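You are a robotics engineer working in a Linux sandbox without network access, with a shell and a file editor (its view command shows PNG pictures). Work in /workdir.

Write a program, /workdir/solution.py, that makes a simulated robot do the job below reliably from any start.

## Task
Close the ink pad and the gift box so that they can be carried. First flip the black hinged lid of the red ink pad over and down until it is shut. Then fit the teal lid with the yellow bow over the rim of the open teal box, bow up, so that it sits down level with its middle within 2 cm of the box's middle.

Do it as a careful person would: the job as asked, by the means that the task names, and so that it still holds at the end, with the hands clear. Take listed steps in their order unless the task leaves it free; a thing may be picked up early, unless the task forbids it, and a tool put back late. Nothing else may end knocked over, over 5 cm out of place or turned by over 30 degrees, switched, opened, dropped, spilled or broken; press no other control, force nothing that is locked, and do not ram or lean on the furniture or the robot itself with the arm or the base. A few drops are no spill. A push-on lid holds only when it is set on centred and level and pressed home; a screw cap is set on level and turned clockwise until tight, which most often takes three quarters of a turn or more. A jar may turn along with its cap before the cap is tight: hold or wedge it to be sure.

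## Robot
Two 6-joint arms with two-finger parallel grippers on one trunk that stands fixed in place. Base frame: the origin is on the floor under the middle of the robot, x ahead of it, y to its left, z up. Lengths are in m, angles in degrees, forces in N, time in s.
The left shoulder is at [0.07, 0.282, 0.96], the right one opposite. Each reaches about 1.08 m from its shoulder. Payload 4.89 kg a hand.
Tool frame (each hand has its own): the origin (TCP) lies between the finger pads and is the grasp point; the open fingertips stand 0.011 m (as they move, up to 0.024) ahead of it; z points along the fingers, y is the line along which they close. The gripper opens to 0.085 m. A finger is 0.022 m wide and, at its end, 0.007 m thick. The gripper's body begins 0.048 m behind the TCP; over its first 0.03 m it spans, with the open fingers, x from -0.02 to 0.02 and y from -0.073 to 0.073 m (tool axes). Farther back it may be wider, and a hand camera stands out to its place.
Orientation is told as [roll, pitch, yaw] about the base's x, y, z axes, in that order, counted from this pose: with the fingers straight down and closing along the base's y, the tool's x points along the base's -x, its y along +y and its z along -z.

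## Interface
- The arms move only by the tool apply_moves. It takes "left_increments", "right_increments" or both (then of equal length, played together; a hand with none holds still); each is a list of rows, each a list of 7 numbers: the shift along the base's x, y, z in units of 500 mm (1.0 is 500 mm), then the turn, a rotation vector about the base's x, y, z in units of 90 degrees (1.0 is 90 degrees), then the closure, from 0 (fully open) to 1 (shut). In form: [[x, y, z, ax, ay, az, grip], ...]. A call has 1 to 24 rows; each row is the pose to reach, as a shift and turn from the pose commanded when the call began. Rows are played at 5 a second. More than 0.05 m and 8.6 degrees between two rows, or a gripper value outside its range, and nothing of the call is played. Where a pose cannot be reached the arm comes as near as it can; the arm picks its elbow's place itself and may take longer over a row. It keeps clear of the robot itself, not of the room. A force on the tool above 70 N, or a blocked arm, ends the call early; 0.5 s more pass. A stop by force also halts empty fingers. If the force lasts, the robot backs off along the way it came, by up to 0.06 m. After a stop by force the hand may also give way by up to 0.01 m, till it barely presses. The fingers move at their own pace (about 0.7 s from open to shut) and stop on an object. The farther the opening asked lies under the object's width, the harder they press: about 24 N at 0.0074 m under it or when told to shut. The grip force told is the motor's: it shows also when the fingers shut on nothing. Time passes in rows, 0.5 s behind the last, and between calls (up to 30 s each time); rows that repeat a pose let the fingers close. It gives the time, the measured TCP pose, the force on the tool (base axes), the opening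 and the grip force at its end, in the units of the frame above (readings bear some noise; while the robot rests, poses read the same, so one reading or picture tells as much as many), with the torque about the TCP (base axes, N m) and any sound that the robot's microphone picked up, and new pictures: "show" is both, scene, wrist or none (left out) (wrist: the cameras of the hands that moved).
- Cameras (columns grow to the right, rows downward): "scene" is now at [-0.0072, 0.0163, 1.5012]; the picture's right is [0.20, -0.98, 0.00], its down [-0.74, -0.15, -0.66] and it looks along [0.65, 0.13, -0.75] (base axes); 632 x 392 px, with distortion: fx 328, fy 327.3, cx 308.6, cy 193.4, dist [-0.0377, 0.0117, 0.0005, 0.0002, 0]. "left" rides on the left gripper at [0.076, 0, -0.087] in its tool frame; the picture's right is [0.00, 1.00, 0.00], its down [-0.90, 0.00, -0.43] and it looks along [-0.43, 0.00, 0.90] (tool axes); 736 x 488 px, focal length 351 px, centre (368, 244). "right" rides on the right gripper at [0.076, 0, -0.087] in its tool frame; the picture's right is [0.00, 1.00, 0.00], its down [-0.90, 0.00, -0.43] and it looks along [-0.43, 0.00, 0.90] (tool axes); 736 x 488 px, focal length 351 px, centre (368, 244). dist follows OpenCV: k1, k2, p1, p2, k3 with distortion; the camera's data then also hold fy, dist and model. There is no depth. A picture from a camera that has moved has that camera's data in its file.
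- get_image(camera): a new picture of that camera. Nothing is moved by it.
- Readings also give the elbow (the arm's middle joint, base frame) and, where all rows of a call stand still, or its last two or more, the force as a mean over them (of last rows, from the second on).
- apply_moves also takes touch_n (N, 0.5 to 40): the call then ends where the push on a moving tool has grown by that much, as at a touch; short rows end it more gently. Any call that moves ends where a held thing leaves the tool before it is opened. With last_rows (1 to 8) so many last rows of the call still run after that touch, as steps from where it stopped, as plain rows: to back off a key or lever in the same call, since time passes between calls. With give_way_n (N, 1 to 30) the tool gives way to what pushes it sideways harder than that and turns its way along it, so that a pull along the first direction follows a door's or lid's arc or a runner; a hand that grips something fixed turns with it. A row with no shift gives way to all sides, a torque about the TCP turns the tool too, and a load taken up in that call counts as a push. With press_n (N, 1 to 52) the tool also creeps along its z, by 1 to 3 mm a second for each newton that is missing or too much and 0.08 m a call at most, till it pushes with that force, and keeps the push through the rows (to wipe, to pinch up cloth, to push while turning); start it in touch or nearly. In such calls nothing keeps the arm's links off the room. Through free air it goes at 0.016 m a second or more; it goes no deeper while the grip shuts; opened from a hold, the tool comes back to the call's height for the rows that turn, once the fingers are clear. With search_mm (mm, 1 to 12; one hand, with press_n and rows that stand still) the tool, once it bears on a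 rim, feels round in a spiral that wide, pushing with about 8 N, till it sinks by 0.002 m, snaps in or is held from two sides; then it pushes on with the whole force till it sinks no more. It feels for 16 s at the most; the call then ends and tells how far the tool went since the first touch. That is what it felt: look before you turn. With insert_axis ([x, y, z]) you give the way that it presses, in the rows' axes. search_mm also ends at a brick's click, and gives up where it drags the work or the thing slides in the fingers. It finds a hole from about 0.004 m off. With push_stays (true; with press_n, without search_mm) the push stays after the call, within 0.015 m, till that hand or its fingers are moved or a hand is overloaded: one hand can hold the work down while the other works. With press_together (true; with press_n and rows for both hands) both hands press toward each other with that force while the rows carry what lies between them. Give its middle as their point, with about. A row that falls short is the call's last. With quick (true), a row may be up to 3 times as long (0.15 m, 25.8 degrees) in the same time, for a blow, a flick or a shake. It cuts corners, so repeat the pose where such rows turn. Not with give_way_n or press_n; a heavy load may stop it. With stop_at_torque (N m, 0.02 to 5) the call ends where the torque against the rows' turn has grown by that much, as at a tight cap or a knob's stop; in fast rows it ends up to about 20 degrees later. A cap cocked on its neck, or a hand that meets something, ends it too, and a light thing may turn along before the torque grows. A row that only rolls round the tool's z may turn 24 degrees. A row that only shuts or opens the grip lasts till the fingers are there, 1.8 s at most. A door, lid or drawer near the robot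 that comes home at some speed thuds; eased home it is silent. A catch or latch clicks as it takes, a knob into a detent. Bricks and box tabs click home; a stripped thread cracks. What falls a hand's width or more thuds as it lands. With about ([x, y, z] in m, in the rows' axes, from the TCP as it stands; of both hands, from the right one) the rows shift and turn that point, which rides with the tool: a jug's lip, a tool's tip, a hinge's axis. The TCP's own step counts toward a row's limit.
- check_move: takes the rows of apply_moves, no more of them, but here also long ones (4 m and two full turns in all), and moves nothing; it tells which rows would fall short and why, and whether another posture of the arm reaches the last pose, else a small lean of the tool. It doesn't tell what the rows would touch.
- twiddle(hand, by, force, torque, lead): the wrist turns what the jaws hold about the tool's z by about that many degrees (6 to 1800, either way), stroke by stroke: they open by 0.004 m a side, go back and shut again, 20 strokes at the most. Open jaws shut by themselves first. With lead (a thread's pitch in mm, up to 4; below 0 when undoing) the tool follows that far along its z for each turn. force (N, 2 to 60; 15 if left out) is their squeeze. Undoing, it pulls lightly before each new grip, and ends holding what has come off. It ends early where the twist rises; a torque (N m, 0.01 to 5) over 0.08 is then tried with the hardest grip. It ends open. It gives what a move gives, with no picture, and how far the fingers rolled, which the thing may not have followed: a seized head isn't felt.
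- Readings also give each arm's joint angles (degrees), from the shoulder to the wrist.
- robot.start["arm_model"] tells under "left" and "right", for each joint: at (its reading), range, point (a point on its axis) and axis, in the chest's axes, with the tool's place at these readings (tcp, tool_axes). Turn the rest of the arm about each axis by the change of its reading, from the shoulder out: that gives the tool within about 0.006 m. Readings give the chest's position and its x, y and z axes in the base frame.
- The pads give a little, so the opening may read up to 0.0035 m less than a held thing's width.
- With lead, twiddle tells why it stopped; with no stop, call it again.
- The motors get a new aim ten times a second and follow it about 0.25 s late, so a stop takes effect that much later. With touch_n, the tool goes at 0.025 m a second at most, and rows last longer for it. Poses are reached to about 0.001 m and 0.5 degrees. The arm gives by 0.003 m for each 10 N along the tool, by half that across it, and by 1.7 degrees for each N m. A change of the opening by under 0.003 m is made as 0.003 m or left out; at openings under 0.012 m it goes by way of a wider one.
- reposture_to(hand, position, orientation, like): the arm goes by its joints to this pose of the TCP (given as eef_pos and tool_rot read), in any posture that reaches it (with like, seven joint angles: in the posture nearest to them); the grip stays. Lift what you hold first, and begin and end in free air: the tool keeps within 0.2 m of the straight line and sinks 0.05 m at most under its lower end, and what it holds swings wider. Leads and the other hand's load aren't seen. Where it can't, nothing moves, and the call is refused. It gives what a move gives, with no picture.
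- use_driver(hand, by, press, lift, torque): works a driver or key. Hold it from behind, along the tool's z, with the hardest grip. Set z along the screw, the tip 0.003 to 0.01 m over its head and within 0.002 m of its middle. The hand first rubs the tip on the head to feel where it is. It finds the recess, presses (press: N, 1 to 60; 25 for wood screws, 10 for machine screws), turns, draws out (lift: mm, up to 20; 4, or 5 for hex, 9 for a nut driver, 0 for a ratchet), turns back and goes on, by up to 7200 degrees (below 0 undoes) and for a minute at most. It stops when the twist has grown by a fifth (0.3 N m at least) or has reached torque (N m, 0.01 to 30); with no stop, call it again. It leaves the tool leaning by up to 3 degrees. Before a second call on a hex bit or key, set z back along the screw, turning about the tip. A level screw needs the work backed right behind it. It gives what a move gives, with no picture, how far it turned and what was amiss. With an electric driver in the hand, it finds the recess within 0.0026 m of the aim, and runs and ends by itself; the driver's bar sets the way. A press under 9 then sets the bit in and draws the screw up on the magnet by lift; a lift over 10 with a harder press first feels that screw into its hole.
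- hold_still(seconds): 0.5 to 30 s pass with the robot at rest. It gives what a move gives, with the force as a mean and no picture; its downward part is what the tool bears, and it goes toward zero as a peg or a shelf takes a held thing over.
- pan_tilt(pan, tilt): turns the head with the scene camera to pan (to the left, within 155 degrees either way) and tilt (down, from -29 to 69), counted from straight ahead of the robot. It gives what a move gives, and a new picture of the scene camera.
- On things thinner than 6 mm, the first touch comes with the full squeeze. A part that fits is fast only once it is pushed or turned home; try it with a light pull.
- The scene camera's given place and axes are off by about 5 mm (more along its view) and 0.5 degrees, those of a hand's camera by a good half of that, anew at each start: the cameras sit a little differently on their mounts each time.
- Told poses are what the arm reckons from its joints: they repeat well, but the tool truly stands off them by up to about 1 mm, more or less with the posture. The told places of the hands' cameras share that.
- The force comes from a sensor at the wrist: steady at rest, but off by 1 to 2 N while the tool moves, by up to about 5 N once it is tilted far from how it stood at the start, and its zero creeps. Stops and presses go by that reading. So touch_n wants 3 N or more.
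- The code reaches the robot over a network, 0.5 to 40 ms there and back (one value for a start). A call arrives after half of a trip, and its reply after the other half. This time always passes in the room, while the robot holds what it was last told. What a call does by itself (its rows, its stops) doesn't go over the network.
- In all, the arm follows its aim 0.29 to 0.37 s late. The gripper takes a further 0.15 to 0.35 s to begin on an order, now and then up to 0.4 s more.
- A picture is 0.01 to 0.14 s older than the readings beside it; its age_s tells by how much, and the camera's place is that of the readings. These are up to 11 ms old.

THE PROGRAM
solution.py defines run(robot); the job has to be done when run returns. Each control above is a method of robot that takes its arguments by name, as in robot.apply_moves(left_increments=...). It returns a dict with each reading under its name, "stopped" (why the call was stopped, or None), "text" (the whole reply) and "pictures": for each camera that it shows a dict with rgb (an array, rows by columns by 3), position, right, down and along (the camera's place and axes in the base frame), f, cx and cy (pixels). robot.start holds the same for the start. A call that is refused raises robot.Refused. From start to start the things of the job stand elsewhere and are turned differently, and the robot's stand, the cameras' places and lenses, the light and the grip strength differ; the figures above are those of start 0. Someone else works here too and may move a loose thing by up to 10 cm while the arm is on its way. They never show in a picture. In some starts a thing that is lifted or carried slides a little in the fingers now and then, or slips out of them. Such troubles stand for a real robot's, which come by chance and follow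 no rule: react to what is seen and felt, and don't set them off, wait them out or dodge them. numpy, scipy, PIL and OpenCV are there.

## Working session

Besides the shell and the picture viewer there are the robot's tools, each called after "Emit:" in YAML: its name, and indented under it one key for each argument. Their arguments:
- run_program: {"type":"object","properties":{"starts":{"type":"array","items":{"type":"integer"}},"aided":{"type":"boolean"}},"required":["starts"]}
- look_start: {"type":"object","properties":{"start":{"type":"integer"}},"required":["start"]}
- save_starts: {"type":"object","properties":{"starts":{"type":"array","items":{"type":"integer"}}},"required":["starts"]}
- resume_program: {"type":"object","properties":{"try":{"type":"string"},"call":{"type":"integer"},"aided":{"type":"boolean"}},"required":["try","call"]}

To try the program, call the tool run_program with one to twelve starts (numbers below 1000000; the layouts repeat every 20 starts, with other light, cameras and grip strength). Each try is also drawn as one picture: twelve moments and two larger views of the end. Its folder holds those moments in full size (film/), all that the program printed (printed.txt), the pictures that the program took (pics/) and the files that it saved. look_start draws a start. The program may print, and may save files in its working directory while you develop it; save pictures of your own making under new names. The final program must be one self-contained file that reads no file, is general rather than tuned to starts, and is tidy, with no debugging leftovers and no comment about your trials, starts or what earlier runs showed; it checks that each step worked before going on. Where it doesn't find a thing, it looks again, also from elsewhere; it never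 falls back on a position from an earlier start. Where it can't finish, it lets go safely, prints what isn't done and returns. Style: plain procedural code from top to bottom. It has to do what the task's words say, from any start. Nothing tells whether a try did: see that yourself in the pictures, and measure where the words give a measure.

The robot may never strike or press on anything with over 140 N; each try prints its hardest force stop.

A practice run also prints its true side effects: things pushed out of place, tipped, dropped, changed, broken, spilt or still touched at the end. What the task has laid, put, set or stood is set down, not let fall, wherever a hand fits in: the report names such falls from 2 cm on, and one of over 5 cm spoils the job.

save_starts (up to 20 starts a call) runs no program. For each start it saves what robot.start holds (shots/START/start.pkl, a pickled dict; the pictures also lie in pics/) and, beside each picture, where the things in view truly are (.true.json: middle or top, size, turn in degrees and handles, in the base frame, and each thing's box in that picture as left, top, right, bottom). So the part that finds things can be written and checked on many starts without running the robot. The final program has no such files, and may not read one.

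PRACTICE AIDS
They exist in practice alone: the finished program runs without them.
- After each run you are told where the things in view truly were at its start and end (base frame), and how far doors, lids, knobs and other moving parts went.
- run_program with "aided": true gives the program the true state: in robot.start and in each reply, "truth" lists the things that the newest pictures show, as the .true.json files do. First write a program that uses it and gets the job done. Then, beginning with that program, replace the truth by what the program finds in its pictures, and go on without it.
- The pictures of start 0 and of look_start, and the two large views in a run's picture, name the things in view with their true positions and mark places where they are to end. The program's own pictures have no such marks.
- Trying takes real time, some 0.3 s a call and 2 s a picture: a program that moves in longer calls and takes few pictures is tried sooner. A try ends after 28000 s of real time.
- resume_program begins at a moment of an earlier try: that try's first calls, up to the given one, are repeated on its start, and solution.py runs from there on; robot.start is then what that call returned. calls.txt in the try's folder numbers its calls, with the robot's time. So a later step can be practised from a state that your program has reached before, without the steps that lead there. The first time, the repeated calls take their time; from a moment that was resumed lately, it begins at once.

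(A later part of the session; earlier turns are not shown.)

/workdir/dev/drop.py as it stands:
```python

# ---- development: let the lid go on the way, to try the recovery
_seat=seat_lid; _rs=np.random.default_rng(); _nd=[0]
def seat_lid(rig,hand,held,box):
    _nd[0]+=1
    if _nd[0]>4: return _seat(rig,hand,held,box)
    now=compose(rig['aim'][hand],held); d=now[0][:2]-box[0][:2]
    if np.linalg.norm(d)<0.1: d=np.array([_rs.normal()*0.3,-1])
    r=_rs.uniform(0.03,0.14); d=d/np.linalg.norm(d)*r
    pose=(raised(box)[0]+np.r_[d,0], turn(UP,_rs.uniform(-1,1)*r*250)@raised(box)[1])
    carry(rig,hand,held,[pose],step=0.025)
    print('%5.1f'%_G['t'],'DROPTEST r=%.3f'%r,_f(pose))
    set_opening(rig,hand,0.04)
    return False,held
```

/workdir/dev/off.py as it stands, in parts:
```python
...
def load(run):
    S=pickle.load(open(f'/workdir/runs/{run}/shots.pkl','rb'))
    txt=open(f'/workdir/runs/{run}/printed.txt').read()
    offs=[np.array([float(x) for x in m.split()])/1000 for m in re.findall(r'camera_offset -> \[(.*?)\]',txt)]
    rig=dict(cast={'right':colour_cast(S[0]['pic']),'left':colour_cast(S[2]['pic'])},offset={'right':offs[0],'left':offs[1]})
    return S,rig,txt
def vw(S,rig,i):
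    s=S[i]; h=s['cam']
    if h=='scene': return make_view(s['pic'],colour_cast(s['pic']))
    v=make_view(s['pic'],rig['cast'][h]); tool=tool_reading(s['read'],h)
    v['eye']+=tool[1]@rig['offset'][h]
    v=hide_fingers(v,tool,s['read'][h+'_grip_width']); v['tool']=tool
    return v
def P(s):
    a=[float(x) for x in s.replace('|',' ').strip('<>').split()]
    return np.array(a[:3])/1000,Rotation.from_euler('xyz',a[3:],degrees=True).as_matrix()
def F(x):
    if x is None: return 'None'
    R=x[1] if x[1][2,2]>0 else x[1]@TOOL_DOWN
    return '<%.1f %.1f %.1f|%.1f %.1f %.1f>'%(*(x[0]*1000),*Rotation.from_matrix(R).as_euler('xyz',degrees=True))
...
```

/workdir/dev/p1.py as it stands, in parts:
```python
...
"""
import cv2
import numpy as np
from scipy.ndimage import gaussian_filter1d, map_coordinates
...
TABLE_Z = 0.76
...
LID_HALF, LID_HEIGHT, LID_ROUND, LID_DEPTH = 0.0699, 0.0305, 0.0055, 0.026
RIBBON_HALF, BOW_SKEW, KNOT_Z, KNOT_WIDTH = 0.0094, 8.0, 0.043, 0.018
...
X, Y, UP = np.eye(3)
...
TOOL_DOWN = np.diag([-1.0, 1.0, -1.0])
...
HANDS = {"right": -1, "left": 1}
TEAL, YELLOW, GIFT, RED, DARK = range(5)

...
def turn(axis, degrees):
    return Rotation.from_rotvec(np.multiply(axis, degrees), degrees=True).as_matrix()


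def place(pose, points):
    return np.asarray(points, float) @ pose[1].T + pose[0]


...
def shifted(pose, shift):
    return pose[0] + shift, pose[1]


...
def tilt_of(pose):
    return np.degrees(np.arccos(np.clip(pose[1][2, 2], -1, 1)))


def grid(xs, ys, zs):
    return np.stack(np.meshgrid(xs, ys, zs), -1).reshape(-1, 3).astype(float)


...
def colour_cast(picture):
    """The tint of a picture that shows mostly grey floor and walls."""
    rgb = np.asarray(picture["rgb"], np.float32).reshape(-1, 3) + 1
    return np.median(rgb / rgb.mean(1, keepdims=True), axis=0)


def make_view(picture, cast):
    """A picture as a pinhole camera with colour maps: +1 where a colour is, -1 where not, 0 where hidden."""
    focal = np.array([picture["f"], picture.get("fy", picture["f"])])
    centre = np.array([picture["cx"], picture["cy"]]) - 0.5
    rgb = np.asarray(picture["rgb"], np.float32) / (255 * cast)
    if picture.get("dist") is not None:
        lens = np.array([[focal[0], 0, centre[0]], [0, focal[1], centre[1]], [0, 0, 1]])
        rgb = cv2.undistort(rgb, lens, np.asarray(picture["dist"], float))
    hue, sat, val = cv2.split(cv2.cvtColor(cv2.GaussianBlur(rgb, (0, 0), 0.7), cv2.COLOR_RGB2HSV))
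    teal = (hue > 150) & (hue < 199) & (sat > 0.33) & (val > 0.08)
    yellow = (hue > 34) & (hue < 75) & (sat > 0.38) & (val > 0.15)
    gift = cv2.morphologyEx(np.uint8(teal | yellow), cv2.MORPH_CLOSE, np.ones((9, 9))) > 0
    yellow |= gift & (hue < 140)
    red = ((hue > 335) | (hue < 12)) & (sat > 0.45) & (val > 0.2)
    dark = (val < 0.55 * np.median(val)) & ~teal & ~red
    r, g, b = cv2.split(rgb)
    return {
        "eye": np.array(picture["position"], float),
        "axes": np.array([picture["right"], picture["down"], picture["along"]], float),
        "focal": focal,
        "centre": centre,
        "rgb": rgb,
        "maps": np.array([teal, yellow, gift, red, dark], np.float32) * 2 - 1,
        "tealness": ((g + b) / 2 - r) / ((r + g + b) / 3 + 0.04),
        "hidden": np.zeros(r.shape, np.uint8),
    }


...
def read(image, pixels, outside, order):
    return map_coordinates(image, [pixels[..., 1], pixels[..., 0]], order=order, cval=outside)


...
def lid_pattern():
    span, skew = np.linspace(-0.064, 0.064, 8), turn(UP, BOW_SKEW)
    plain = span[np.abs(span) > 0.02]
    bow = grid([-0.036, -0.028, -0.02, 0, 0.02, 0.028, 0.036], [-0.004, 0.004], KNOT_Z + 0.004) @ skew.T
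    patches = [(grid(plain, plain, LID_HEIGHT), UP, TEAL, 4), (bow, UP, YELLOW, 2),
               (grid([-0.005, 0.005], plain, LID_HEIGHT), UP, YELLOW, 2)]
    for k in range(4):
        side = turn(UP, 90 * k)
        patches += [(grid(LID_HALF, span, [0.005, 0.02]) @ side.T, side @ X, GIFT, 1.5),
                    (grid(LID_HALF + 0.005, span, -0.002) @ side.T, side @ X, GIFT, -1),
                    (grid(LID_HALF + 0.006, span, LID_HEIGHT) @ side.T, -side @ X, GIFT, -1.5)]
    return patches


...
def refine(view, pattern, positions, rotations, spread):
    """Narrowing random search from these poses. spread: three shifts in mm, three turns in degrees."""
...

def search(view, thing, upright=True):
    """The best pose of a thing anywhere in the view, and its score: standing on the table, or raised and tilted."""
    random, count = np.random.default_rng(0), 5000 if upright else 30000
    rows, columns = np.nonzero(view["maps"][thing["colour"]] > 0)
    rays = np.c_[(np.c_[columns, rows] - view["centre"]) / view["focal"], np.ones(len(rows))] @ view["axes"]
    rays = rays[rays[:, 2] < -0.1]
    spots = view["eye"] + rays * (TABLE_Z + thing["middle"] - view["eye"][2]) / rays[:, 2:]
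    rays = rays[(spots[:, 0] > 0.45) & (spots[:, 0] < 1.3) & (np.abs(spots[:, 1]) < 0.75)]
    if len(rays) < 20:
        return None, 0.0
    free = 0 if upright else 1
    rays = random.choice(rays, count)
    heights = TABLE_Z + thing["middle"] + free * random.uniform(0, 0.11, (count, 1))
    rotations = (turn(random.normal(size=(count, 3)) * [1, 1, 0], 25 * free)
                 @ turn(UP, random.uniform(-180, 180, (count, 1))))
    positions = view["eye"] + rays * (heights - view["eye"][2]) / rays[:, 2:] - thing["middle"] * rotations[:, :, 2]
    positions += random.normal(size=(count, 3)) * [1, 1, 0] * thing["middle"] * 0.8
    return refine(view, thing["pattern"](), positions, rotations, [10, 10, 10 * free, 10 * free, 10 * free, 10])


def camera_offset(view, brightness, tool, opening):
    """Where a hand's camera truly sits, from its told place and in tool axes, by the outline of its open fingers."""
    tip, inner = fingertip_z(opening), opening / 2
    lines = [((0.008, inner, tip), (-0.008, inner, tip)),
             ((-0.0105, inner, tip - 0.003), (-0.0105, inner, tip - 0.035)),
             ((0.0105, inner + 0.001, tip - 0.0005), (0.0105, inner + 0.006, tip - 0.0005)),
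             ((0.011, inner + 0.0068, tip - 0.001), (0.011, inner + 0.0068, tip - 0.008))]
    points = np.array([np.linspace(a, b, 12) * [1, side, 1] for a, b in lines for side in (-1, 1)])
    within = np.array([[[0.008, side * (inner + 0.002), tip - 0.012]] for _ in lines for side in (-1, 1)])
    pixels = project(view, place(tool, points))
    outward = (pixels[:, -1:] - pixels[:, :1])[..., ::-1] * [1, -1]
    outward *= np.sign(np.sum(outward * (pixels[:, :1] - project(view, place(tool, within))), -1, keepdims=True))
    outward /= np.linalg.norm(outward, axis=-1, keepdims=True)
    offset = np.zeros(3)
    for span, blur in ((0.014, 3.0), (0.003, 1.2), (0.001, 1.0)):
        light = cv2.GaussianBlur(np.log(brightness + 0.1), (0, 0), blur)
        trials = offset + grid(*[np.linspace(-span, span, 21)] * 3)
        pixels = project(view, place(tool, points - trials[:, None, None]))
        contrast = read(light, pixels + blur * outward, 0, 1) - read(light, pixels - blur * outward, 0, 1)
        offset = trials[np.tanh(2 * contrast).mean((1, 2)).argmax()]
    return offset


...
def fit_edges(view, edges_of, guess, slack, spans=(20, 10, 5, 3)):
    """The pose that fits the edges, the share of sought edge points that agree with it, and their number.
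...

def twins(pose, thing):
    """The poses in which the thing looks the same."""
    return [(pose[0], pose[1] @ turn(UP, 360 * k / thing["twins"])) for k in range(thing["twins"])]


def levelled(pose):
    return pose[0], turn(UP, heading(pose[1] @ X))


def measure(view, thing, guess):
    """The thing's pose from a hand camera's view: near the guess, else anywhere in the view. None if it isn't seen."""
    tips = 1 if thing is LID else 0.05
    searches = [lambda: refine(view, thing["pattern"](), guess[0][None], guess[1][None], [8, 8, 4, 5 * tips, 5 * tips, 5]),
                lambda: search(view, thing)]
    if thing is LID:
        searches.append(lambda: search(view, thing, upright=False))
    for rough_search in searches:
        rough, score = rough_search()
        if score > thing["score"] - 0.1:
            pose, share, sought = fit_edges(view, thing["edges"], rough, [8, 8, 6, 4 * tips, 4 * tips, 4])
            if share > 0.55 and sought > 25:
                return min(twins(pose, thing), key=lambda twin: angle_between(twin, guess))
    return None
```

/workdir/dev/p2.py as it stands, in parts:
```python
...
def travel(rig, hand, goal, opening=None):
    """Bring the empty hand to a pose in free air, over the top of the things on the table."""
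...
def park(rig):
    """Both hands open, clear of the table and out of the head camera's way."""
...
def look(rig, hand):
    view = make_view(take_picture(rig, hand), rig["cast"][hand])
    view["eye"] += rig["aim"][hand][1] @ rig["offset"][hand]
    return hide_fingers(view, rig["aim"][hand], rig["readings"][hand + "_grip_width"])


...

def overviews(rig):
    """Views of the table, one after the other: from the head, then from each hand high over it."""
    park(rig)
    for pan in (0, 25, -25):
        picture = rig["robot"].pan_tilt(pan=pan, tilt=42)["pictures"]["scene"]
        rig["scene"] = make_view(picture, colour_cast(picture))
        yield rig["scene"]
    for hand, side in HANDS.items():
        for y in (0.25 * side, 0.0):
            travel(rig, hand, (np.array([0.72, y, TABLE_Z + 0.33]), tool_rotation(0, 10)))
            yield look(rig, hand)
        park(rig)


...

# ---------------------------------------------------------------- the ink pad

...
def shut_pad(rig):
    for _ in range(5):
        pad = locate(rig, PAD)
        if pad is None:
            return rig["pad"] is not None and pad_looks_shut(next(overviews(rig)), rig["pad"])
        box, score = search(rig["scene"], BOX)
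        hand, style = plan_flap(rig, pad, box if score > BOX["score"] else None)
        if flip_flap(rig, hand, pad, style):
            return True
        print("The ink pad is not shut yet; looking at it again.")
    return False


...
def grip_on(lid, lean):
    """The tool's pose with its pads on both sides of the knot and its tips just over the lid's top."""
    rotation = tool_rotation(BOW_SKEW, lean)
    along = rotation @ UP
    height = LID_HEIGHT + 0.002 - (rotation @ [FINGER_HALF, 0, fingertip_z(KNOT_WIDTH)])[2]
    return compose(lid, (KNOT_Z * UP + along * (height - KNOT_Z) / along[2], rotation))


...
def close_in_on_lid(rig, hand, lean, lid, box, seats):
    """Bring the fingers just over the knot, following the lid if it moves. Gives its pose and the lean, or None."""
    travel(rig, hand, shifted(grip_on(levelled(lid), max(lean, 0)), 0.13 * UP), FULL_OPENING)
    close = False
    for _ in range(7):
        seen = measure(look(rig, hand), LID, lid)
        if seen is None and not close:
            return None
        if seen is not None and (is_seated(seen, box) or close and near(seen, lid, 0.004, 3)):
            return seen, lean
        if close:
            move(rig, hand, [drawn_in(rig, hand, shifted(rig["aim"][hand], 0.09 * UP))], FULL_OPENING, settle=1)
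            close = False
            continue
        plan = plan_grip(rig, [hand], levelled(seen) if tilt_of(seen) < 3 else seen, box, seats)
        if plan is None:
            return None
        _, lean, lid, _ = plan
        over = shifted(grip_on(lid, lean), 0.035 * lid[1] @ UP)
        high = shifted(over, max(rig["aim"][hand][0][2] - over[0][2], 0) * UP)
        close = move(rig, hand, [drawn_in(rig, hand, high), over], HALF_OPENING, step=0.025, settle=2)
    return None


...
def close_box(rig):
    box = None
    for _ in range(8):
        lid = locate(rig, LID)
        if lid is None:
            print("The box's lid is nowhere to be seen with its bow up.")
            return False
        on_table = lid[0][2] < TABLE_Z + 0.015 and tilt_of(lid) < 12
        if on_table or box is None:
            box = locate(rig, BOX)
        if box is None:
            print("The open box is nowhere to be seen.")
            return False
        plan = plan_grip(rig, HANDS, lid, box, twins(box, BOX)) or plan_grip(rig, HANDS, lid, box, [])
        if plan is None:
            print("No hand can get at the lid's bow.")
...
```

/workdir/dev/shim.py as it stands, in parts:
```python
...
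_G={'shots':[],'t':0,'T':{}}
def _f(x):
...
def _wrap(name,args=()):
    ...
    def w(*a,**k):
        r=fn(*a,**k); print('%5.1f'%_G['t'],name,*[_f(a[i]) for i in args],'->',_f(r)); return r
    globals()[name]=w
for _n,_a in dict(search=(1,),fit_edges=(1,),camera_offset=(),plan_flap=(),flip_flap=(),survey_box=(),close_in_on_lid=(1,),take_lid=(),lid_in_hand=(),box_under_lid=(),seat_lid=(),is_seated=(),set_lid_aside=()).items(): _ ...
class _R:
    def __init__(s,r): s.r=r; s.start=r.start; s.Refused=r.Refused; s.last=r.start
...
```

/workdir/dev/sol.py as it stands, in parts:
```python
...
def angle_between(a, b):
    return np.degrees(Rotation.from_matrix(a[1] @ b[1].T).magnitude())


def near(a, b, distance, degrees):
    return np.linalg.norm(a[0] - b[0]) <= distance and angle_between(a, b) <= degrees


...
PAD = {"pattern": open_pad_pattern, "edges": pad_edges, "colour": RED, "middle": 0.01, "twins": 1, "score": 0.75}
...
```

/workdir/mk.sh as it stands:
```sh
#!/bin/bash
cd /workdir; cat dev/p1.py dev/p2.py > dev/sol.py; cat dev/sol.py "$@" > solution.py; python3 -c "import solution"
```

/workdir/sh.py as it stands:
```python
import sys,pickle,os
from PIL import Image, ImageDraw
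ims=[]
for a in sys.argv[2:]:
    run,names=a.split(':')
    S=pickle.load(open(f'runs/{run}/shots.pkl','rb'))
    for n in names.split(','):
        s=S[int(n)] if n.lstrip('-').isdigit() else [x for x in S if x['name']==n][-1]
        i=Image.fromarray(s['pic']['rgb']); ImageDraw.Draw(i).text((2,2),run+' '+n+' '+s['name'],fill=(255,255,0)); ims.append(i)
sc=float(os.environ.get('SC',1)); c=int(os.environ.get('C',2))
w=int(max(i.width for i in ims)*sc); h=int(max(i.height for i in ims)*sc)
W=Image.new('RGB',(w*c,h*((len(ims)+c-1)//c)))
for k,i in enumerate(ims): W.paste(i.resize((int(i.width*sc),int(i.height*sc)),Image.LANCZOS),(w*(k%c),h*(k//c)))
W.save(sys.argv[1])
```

Emit:
resume_program:
  try: "010_start7"
  call: 46
  aided: true

```text
start 7: the program ran to its end; ended at 110 s after 14 calls; force stops 0; side effects: none; picture: runs/011_start7/film.png
truly, at the start (base frame, m): ink pad lid middle [0.898, 0.24, 0.803], turned to 100.3 degrees (shut 0.0, open 180.0); box lid middle [0.789, -0.217, 0.786], turned 159.0 degrees; gift box middle [0.847, 0.009, 0.808], turned 140.0 degrees; ink pad middle [0.852, 0.24, 0.766], turned -90.0 degrees
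truly, at the end (base frame, m): ink pad lid middle [0.85, 0.24, 0.773], turned to -0.0 degrees (shut 0.0, open 180.0); box lid middle [0.82, -0.104, 0.828], turned -107.0 degrees; gift box middle [0.847, 0.009, 0.808], turned 140.0 degrees
truly, parts that move: ink pad lid turns from 0 (shut) to 180 (open) degrees: 100.3 at the start, -0 to 100.3 on the way, -0 at the end; orange envelope end turns from 0 (shut) to 70 (open) degrees: -0.6 at the start, -0.6 to -0.6 on the way, -0.6 at the end; orange envelope end turns from 0 (shut) to 70 (open) degrees: 0.1 at the start, 0.1 to 0.1 on the way, 0.1 at the end; orange envelope end turns from 0 (shut) to 70 (open) degrees: -0.6 at the start, -0.6 to -0.6 on the way, -0.6 at the end; green envelope end turns from 0 (shut) to 70 (open) degrees: 0.1 at the start, 0.1 to 0.1 on the way, 0.1 at the end; green envelope end turns from 0 (shut) to 70 (open) degrees: -0.6 at the start, -0.6 to -0.6 on the way, -0.6 at the end; green envelope end turns from 0 (shut) to 70 (open) degrees: 0.1 at the start, 0.1 to 0.1 on the way, 0.1 at the end
```

Emit:
resume_program:
  try: "010_start15"
  call: 46
  aided: true

```text
start 15: the program ran to its end; ended at 107 s after 14 calls; force stops 0; side effects: gift box lid was dropped, not set down; picture: runs/012_start15/film.png
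truly, at the start (base frame, m): ink pad lid middle [0.898, 0.19, 0.803], turned to 100.3 degrees (shut 0.0, open 180.0); box lid middle [0.874, -0.24, 0.786], turned -152.0 degrees; gift box middle [0.826, 0.003, 0.808], turned -135.0 degrees; ink pad middle [0.852, 0.19, 0.766], turned -90.0 degrees
truly, at the end (base frame, m): ink pad lid middle [0.85, 0.19, 0.773], turned to -0.0 degrees (shut 0.0, open 180.0); box lid middle [0.876, -0.111, 0.828], turned -147.0 degrees; gift box middle [0.826, 0.003, 0.808], turned -135.0 degrees
truly, parts that move: ink pad lid turns from 0 (shut) to 180 (open) degrees: 100.3 at the start, -0 to 100.3 on the way, -0 at the end; orange envelope end turns from 0 (shut) to 70 (open) degrees: -0.6 at the start, -0.6 to -0.6 on the way, -0.6 at the end; orange envelope end turns from 0 (shut) to 70 (open) degrees: 0.1 at the start, 0.1 to 0.1 on the way, 0.1 at the end; green envelope end turns from 0 (shut) to 70 (open) degrees: 0.1 at the start, 0.1 to 0.1 on the way, 0.1 at the end; orange envelope end turns from 0 (shut) to 70 (open) degrees: -0.6 at the start, -0.6 to -0.6 on the way, -0.6 at the end; green envelope end turns from 0 (shut) to 70 (open) degrees: 0.1 at the start, 0.1 to 0.1 on the way, 0.1 at the end; green envelope end turns from 0 (shut) to 70 (open) degrees: -0.6 at the start, -0.6 to -0.6 on the way, -0.6 at the end
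```

Emit:
resume_program:
  try: "010_start18"
  call: 46
  aided: true

```text
start 18: the program ran to its end; ended at 107 s after 14 calls; force stops 0; side effects: gift box lid was dropped, not set down; picture: runs/013_start18/film.png
truly, at the start (base frame, m): ink pad lid middle [0.848, 0.24, 0.803], turned to 100.3 degrees (shut 0.0, open 180.0); box lid middle [0.78, -0.224, 0.786], turned 42.0 degrees; gift box middle [0.729, -0.015, 0.808], turned 9.0 degrees; ink pad middle [0.802, 0.24, 0.766], turned -90.0 degrees
truly, at the end (base frame, m): ink pad lid middle [0.8, 0.24, 0.773], turned to -0.0 degrees (shut 0.0, open 180.0); box lid middle [0.781, -0.217, 0.786], turned 15.0 degrees; gift box middle [0.729, -0.015, 0.808], turned 9.0 degrees
truly, parts that move: ink pad lid turns from 0 (shut) to 180 (open) degrees: 100.3 at the start, -0 to 100.3 on the way, -0 at the end; orange envelope end turns from 0 (shut) to 70 (open) degrees: -0.6 at the start, -0.6 to -0.6 on the way, -0.6 at the end; orange envelope end turns from 0 (shut) to 70 (open) degrees: 0.1 at the start, 0.1 to 0.1 on the way, 0.1 at the end; orange envelope end turns from 0 (shut) to 70 (open) degrees: -0.6 at the start, -0.6 to -0.6 on the way, -0.6 at the end; green envelope end turns from 0 (shut) to 70 (open) degrees: 0.1 at the start, 0.1 to 0.1 on the way, 0.1 at the end; green envelope end turns from 0 (shut) to 70 (open) degrees: 0.1 at the start, 0.1 to 0.1 on the way, 0.1 at the end; green envelope end turns from 0 (shut) to 70 (open) degrees: -0.6 at the start, -0.6 to -0.6 on the way, -0.6 at the end
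```

```bash
cd /workdir; head -1 runs/011_start7/printed.txt; SC=0.5 C=4 python3 sh.py /tmp/a.png "011_start7:0,1,2,3" "012_start15:0,1,2,3" "013_start18:0,1,2,3"
```

```text
['stopped', 'text', 'time', 'left_eef_pos', 'left_tool_rot', 'left_force', 'left_ft_torque', 'left_grip_width', 'left_grip_force', 'left_joint angles', 'left_elbow', 'right_eef_pos', 'right_tool_rot', 'right_force', 'right_ft_torque', 'right_grip_width', 'right_grip_force', 'right_joint angles', 'right_elbow', 'chest position', 'chest axes', 'head pan, tilt', 'truth', 'pictures', 'arm_model']
```

View /tmp/a.png

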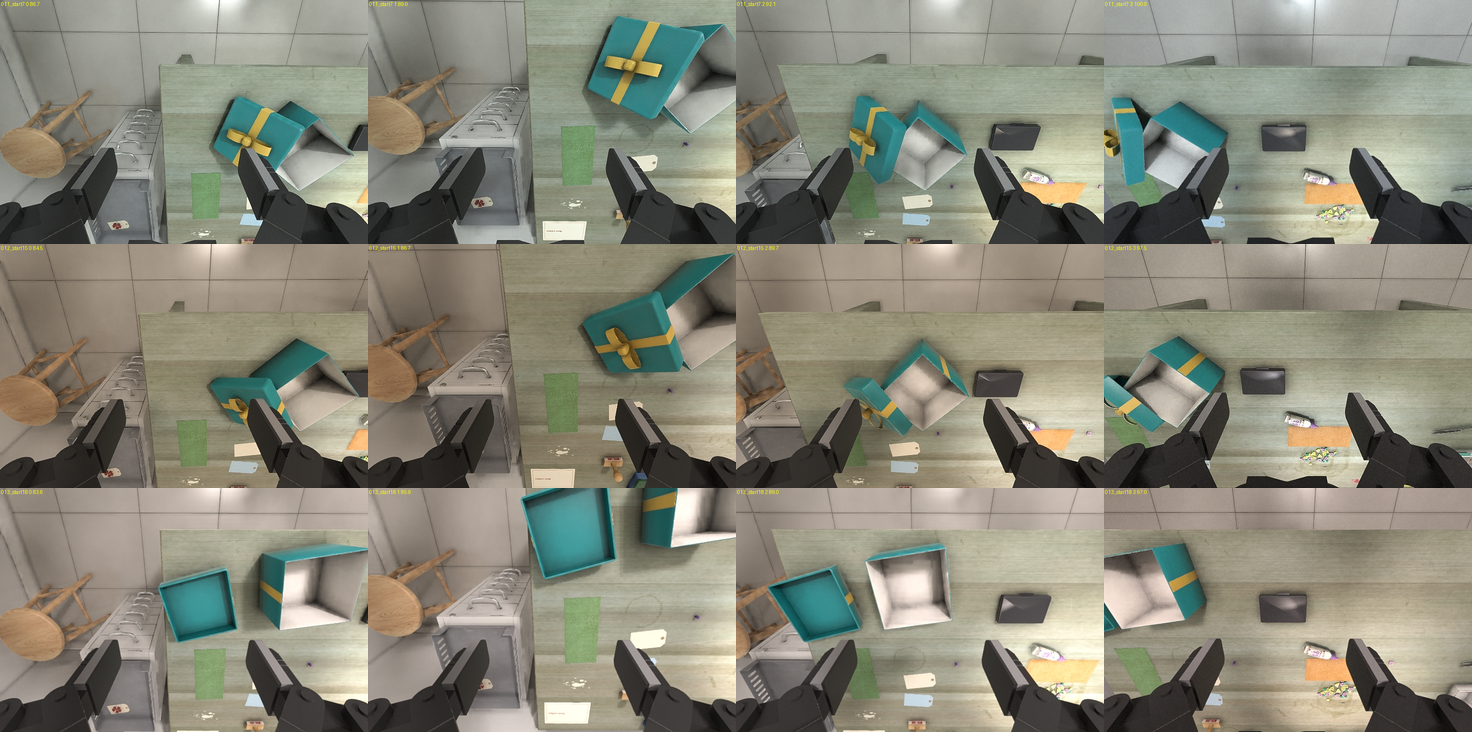

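```bash
cd /workdir; python3 - <<'E'
p=open('dev/p1.py').read()
p=p.replace('''    patches = [(grid(plain, plain, LID_HEIGHT), UP, TEAL, 4), (bow, UP, YELLOW, 2),
               (grid([-0.005, 0.005], plain, LID_HEIGHT), UP, YELLOW, 2)]
''','''    patches = [(grid(plain, plain, LID_HEIGHT), None, TEAL, 3), (bow, None, YELLOW, 1.5),
               (grid([-0.005, 0.005], plain, LID_HEIGHT), None, YELLOW, 1.5)]
''')
a=p.index('def search(view'); b=p.index('def camera_offset')
p=p[:a]+'''def search(view, thing):
    """The best pose of a thing anywhere over the table, and its score. Its middle is tried on pixels of its colour."""
    random, tips = np.random.default_rng(0), thing["tips"]
    count = 30000 if tips else 5000
    rows, columns = np.nonzero(view["maps"][thing["colour"]] > 0)
    rays = np.c_[(np.c_[columns, rows] - view["centre"]) / view["focal"], np.ones(len(rows))] @ view["axes"]
    rays = rays[rays[:, 2] < -0.1]
    spots = view["eye"] + rays * (TABLE_Z + thing["middle"] - view["eye"][2]) / rays[:, 2:]
    rays = rays[(spots[:, 0] > 0.45) & (spots[:, 0] < 1.3) & (np.abs(spots[:, 1]) < 0.75)]
    if len(rays) < 20:
        return None, 0.0
    rays = random.choice(rays, count)
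    heights = TABLE_Z + thing["middle"] + tips * random.uniform(0, 0.11, (count, 1))
    rotations = (turn(random.normal(size=(count, 3)) * [1, 1, 0], 28 * tips)
                 @ turn(UP, random.uniform(-180, 180, (count, 1))))
    positions = view["eye"] + rays * (heights - view["eye"][2]) / rays[:, 2:] - thing["middle"] * rotations[:, :, 2]
    positions += random.normal(size=(count, 3)) * [1, 1, 0] * thing["scatter"]
    return refine(view, thing["pattern"](), positions, rotations, [10, 10, 10 * tips, 10 * tips, 10 * tips, 10])


'''+p[b:]
a=p.index('PAD = {'); b=p.index('def twins')
p=p[:a]+'''PAD = dict(pattern=open_pad_pattern, edges=pad_edges, colour=RED, middle=0.01, scatter=0.008, tips=False, twins=1, score=0.75)
BOX = dict(pattern=box_pattern, edges=box_edges, colour=TEAL, middle=0.05, scatter=0.04, tips=False, twins=4, score=0.7)
LID = dict(pattern=lid_pattern, edges=lid_edges, colour=TEAL, middle=0.025, scatter=0.02, tips=False, twins=2, score=0.6)
TIPPED_LID = dict(LID, colour=BOW, middle=KNOT_Z, scatter=0.0, tips=True)


'''+p[b:]
p=p.replace("TEAL, YELLOW, GIFT, RED, DARK = range(5)","TEAL, YELLOW, GIFT, BOW, RED, DARK = range(6)")
p=p.replace("    red = ((hue","    bow = yellow & (cv2.blur(np.float32(teal), (61, 61)) > 0.1)\n    red = ((hue")
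p=p.replace("[teal, yellow, gift, red, dark]","[teal, yellow, gift, bow, red, dark]")
p=p.replace("search(view, thing, upright=False)","search(view, TIPPED_LID)")
open('dev/p1.py','w').write(p)
E
./mk.sh; cat > dev/t2.py <<'E'
import sys,time; sys.path.insert(0,'/workdir/dev')
from off import *
for base,run in [('010_start7','011_start7'),('010_start15','012_start15'),('010_start18','013_start18')]:
    _,rig,_=load(base); S=pickle.load(open(f'/workdir/runs/{run}/shots.pkl','rb'))
    tr=[t for s in S for t in s['truth'] if t['name']=='box lid'][-1]; print(run,tr['centre'],tr['tilt'])
    for i in range(6):
        v=vw(S,rig,i); t=time.time(); p,sc=search(v,TIPPED_LID); t=time.time()-t
        if p is None: print(i,None); continue
        q,sh,n=fit_edges(v,lid_edges,p,[8,8,6,4,4,4])
        print(i,'up %.2f'%search(v,LID)[1],'%.2f'%sc,F(p),'| %.2f'%sh,n,np.round((place(q,0.026*UP)-tr['centre'])*1000),'%.0f'%tilt_of(q),'%.1fs'%t)
for s in (7,11,13,14,15,16,18,19):
    S,rig,_=load(f'010_start{s}'); i=[k for k,x in enumerate(S) if x['cam']=='scene'][3]
    tr=[t for x in S for t in x['truth'] if t['name']=='box lid'][-1]
    v=vw(S,rig,i); p,sc=search(v,TIPPED_LID)
    print(s,'scene up %.2f'%search(v,LID)[1],'box %.2f'%search(v,BOX)[1],'%.2f'%sc,F(p),p and np.round((place(p,0.026*UP)-tr['centre'])*1000),p and round(tilt_of(p)),tr['tilt'])
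E
python3 dev/t2.py
```

```text
011_start7 [0.82, -0.104, 0.828] 45
0 up 0.64 0.94 <831.0 -84.9 802.2|13.3 50.0 -102.6> | 0.73 59 [-1.  2. -8.] 50 1.0s
1 up 0.66 1.00 <824.9 -81.4 800.1|-1.5 49.6 -106.8> | 0.92 107 [-1.  1. -2.] 45 0.6s
2 up 0.40 0.94 <829.8 -90.3 796.8|1.5 44.3 -105.8> | 0.88 64 [ 2. -3. -8.] 44 0.7s
3 up 0.48 0.51 <800.0 -117.2 801.8|50.9 18.3 31.4> | 0.16 38 [ -7. -25. -14.] 56 0.6s
4 up 0.38 0.25 <841.1 -65.0 838.2|-50.3 -55.5 107.7> | 0.00 21 [ 6. 20. 20.] 69 0.6s
5 up 0.40 0.92 <832.2 -90.0 798.2|-1.0 45.3 -106.9> | 0.90 59 [ 4. -2. -7.] 44 0.6s
012_start15 [0.876, -0.111, 0.828] 45
0 up 0.48 0.79 <880.0 -84.7 783.4|39.5 -0.3 30.9> | 0.66 38 [ 14.  11. -24.] 39 0.6s
1 up 0.54 0.98 <869.6 -94.9 804.7|47.7 -0.8 33.8> | 0.92 87 [ 1.  1. -2.] 45 1.0s
2 up 0.26 0.55 <855.6 -48.2 819.6|46.6 61.2 -2.3> | 0.26 58 [-12.  37.  -0.] 70 0.8s
3 up 0.36 0.68 <770.4 50.7 743.3|69.2 1.9 44.1> | 0.70 47 [-70. 125. -65.] 69 0.9s
4 up 0.35 0.70 <759.0 57.8 777.4|81.2 8.1 43.5> | 0.59 58 [-101.  145.  -45.] 82 1.0s
5 up 0.32 0.57 <907.6 -104.3 765.5|-37.0 1.6 -146.4> | 0.58 36 [ 39.  -7. -45.] 41 0.8s
013_start18 [0.781, -0.217, 0.786] 180
0 up 0.26 0.67 <746.9 -101.5 783.8|-80.0 -10.6 6.6> | 0.42 52 [-38. 144.   3.] 81 1.0s
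1 up 0.32 0.66 <738.1 -99.3 767.2|-20.1 76.1 78.5> | 0.21 47 [-49. 153. -11.] 79 0.8s
2 up 0.32 0.37 <783.6 -175.5 838.5|76.5 7.4 10.3> | 0.35 51 [-7. 66. 46.] 104 1.0s
3 up 0.27 0.60 <715.5 77.5 783.5|72.9 -1.8 9.6> | 0.49 57 [-56. 258.   9.] 76 1.0s
4 up 0.31 0.56 <714.4 89.1 805.0|75.3 1.7 3.9> | 0.47 34 [-68. 272.  28.] 76 0.8s
5 up 0.32 0.36 <776.4 -168.0 859.0|77.1 8.6 9.2> | 0.40 53 [-10.  73.  68.] 103 0.6s
7 scene up 0.35 box 0.83 0.87 <851.5 -81.8 789.8|-0.7 45.4 -107.1> [ 26.   4. -20.] 45 45
11 scene up 0.37 box 0.74 0.80 <864.5 -83.8 782.6|-2.3 47.0 -110.8> [ 43.   7. -28.] 47 45
13 scene up 0.26 box 0.73 0.51 <869.4 -100.3 805.3|-31.7 31.2 -129.6> [ 16.  19. -16.] 43 40
14 scene up 0.05 box 0.94 0.52 <792.2 -161.9 757.3|-39.7 -2.9 -172.1> [ 43.   5. -51.] 40 45
15 scene up 0.12 box 0.75 0.50 <767.3 75.8 771.1|68.9 -23.9 51.0> [-92. 169. -48.] 71 45
16 scene up 0.24 box 0.80 0.81 <859.7 -82.8 785.3|47.8 -2.3 -3.1> [ 36.  -5. -25.] 48 47
18 scene up 0.31 box 0.97 0.00 None None None 180
19 scene up -0.00 box 0.86 0.00 None None None 0
```

```bash
cd /workdir; cat > dev/t3.py <<'E'
import sys,glob; sys.path.insert(0,'/workdir/dev')
from off import *
from multiprocessing import Pool
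cv2.setNumThreads(1)
def one(d):
    run=d.split('/')[-1]; S,rig,txt=load(run); o=[]; i=None; seen=set()
    for l in txt.split('\n'):
        w=l.split()
        if len(w)>2 and w[1]=='pic': i=int(w[2])
        m=re.search(r'fit_edges (\w+)_edges -> \(<(.*?)>',l)
        if m and i not in seen and i<32:
            seen.add(i); th={'lid':LID,'box':BOX,'pad':PAD}[m.group(1)]; g=P(m.group(2)); v=vw(S,rig,i); tips=1 if th is LID else .05
            p,sc=refine(v,th['pattern'](),g[0][None],g[1][None],[8,8,4,5*tips,5*tips,5])
            q,sh,n=fit_edges(v,th['edges'],p,[8,8,6,4*tips,4*tips,4])
            o.append('%s%d/%d%s'%(m.group(1)[0],sc*100,sh*100,'' if near(q,g,0.002,1.2) else '!%.0f,%.1f'%(np.linalg.norm(q[0]-g[0])*1000,angle_between(q,g))))
        m=re.search(r'search (LID|BOX) ->',l)
        if m and S[i]['cam']=='scene' and i in (9,10): o.append('[%s%d]'%(m.group(1)[0],100*search(vw(S,rig,i),globals()[m.group(1)])[1]))
    return run[4:]+' '+' '.join(o)
with Pool(6) as p: print('\n'.join(p.map(one,sorted(glob.glob('/workdir/runs/%s*'%sys.argv[1])))))
E
nproc; python3 dev/t3.py 009
```

```text
2
start1 p100/100 p97/100 p94/100 [L85] [B100] b90/100 b93/98 l100/95 l89/90 l100/93 l96/95 l90/86 l90/86 l88/90 l89/69 l90/67 l99/94
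start10 p100/98 p97/100 p94/100 [L81] [B86] b92/94 b95/95 l99/92 l98/90 l91/87 b92/94 b96/89 l99/92 l98/89 l90/86 l92/87 l88/86 l83/71 l83/67 l99/84
start11 p100/100 p94/100 p94/100 [L75] [B76] b72/97 b90/90 l99/92!1,1.7 l96/94 l90/87 l84/89 l87/88 l90/87 b73/98 b89/88 l99/94 l94/93 l100/94 l96/93 l90/87 l87/84 l88/84 l90/89
start12 p100/100 p100/100 p97/95 [L98] [B100] b72/98 b90/98 l98/91 l96/94 l90/86 l89/86 l89/79 l88/70 l90/69 l99/94
start17 p100/100 p100/100 p97/98 [L83] [B99] b89/82 b100/98 l99/95 l93/88 l100/95 l96/94 l90/87 l85/86 l88/81 l89/82 l84/65 l85/63 l99/76
start3 p100/98 p94/100 p94/100 [L92] [B100] b80/94 b93/90 l99/91 l96/92 l90/86 l91/90 l88/84 l89/72 l91/74 l100/94
start4 p100/100 p100/100 p97/100 [L84] [B94] b86/99 b97/99 l99/94 l96/95 l90/86 l87/86 l87/86 l87/66 l90/65 l99/92
start5 p100/100 p97/100 p97/96 [L94] [B89] b73/43!23,0.5 b73/44!16,0.2 b85/87 l97/93 l98/90 l87/84 l87/83 l82/82 l85/81 l78/80 l73/70 l96/90
start6 p100/100 p90/97 p94/96 [L93] [B100] b88/82 b99/83 l99/93 l81/90 l97/92!2,1.5 l96/90 l91/86 l90/81 l88/81 l88/69 l90/68 l100/86
start7 p100/100 p94/100 p94/95 [L98] [B95] b79/98 b94/91 l99/93 l96/95 l90/87 l87/87 l88/83 l91/87 b79/94 b97/92 l99/93 l96/95 l90/88 l82/88 l86/82 l90/87 b77/100
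start8 p100/100 p94/100 p94/100 [L82] [B92] b99/96 b92/92 l92/92 l97/91 l99/92 l96/93 l91/86 b99/98 b93/95 l100/93 l96/94 l90/87 l90/87 l90/79 l88/71 l90/70 l99/94
start9 p100/100!3,0.5 p100/100 p97/98 [L92] [B89] b82/100 b90/94 l99/94 l96/94 l90/87 l90/89 l87/83 l90/90 b81/100 b88/92 l99/94 l91/94 l100/94 l96/94 l90/90 l87/90 l87/82 l90/88
```

```bash
cd /workdir; python3 - <<'E'
p=open('dev/p1.py').read()
a=p.index('def measure(')
p=p[:a]+'''def rough_poses(view, thing, guess):
    """Groups of poses from which to fit the thing's edges: near the guess, then anywhere in the view."""
    tips = 1 if thing is LID else 0
    if guess is not None:
        pose, score = refine(view, thing["pattern"](), guess[0][None], guess[1][None], [8, 8, 4, 5 * tips, 5 * tips, 5])
        if score > 0.6:
            yield pose, guess
    for kind in [thing] + [TIPPED_LID] * tips:
        pose, score = search(view, kind)
        if score > (0.75 if tips else 0.62):
            yield pose,


def measure(view, thing, guess=None):
    """The thing's pose from a hand camera's view, or None if it isn't seen."""
    tilt_slack = 4 if thing is LID else 0.2
    for starts in rough_poses(view, thing, guess):
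        fits = [fit_edges(view, thing["edges"], start, [8, 8, 6, tilt_slack, tilt_slack, 4]) for start in starts]
        pose, share, sought = max(fits, key=lambda fit: fit[1])
        if share > 0.55 and sought > 25 and tilt_of(pose) < 65:
            return min(twins(pose, thing), key=lambda twin: angle_between(twin, guess or pose))
    return None
'''
open('dev/p1.py','w').write(p)
p=open('dev/p2.py').read()
a=p.index('def overviews'); b=p.index('# ---------------------------------------------------------------- the ink pad')
p=p[:a]+'''def head_views(rig):
    park(rig)
    for pan in (0, 25, -25):
        picture = rig["robot"].pan_tilt(pan=pan, tilt=42)["pictures"]["scene"]
        rig["scene"] = make_view(picture, colour_cast(picture))
        yield rig["scene"]


def hand_views(rig):
    for hand, side in HANDS.items():
        park(rig)
        for x, y in ((0.85, 0.25), (0.7, 0.25), (0.7, 0.0), (0.85, 0.0)):
            travel(rig, hand, (np.array([x, y * side, TABLE_Z + 0.3]), TOOL_DOWN))
            yield look(rig, hand)


def locate(rig, thing):
    """The rough pose of a thing that stands on the table, or None if no view from the head or a hand shows it."""
    results = (search(view, thing) for view in chain(head_views(rig), hand_views(rig)))
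    found = next((pose for pose, score in results if score > thing["score"]), None)
    park(rig)
    return found


def locate_stray_lid(rig):
    """The pose of a lid that may also lean on the box or lie on its rim, or None."""
    found = next(filter(None, (measure(view, LID) for view in hand_views(rig))), None)
    park(rig)
    return found


'''+p[b:]
p=p.replace("next(overviews(rig))","next(head_views(rig))")
p=p.replace("shifted(grip_on(levelled(lid), max(lean, 0)), 0.13 * UP)","shifted(grip_on(lid, lean), 0.13 * lid[1] @ UP)")
p=p.replace('''        lid = locate(rig, LID)
        if lid is None:''','''        lid = (locate(rig, LID) if box is None else None) or locate_stray_lid(rig)
        if lid is None:''')
p=p.replace("lid[0][2] < TABLE_Z + 0.015 and","lid[0][2] < TABLE_Z + 0.03 and")
open('dev/p2.py','w').write(p)
p=open('dev/p1.py').read()
p=p.replace('import cv2\n','from itertools import chain\n\nimport cv2\n',1)
open('dev/p1.py','w').write(p)
p=open('dev/shim.py').read()
p=p.replace("search=(1,),fit_edges=(1,),","search=(1,),measure=(1,),plan_grip=(),")
p=p.replace('''r=fn(*a,**k); print(''','''r=fn(*a,**k)
        if name=='fit_edges': _G['fit']=_G.get('fit',[])[-1:]+[r[1:]]; return r
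        if name=='plan_grip' and __import__('sys')._getframe(1).f_code.co_name=='<genexpr>': return r
        print(''').replace("'->',_f(r)); return r","'->',_f(r),_f(_G.pop('fit','')) if name in('measure','box_under_lid') else ''); return r").replace("camera_offset=(),","camera_offset=(),fit_edges=(),")
open('dev/shim.py','w').write(p)
E
sed -i 's/_nd\[0\]>4/_nd[0]>2/' dev/drop.py; ./mk.sh dev/shim.py dev/drop.py
```

```text
(no output)
```

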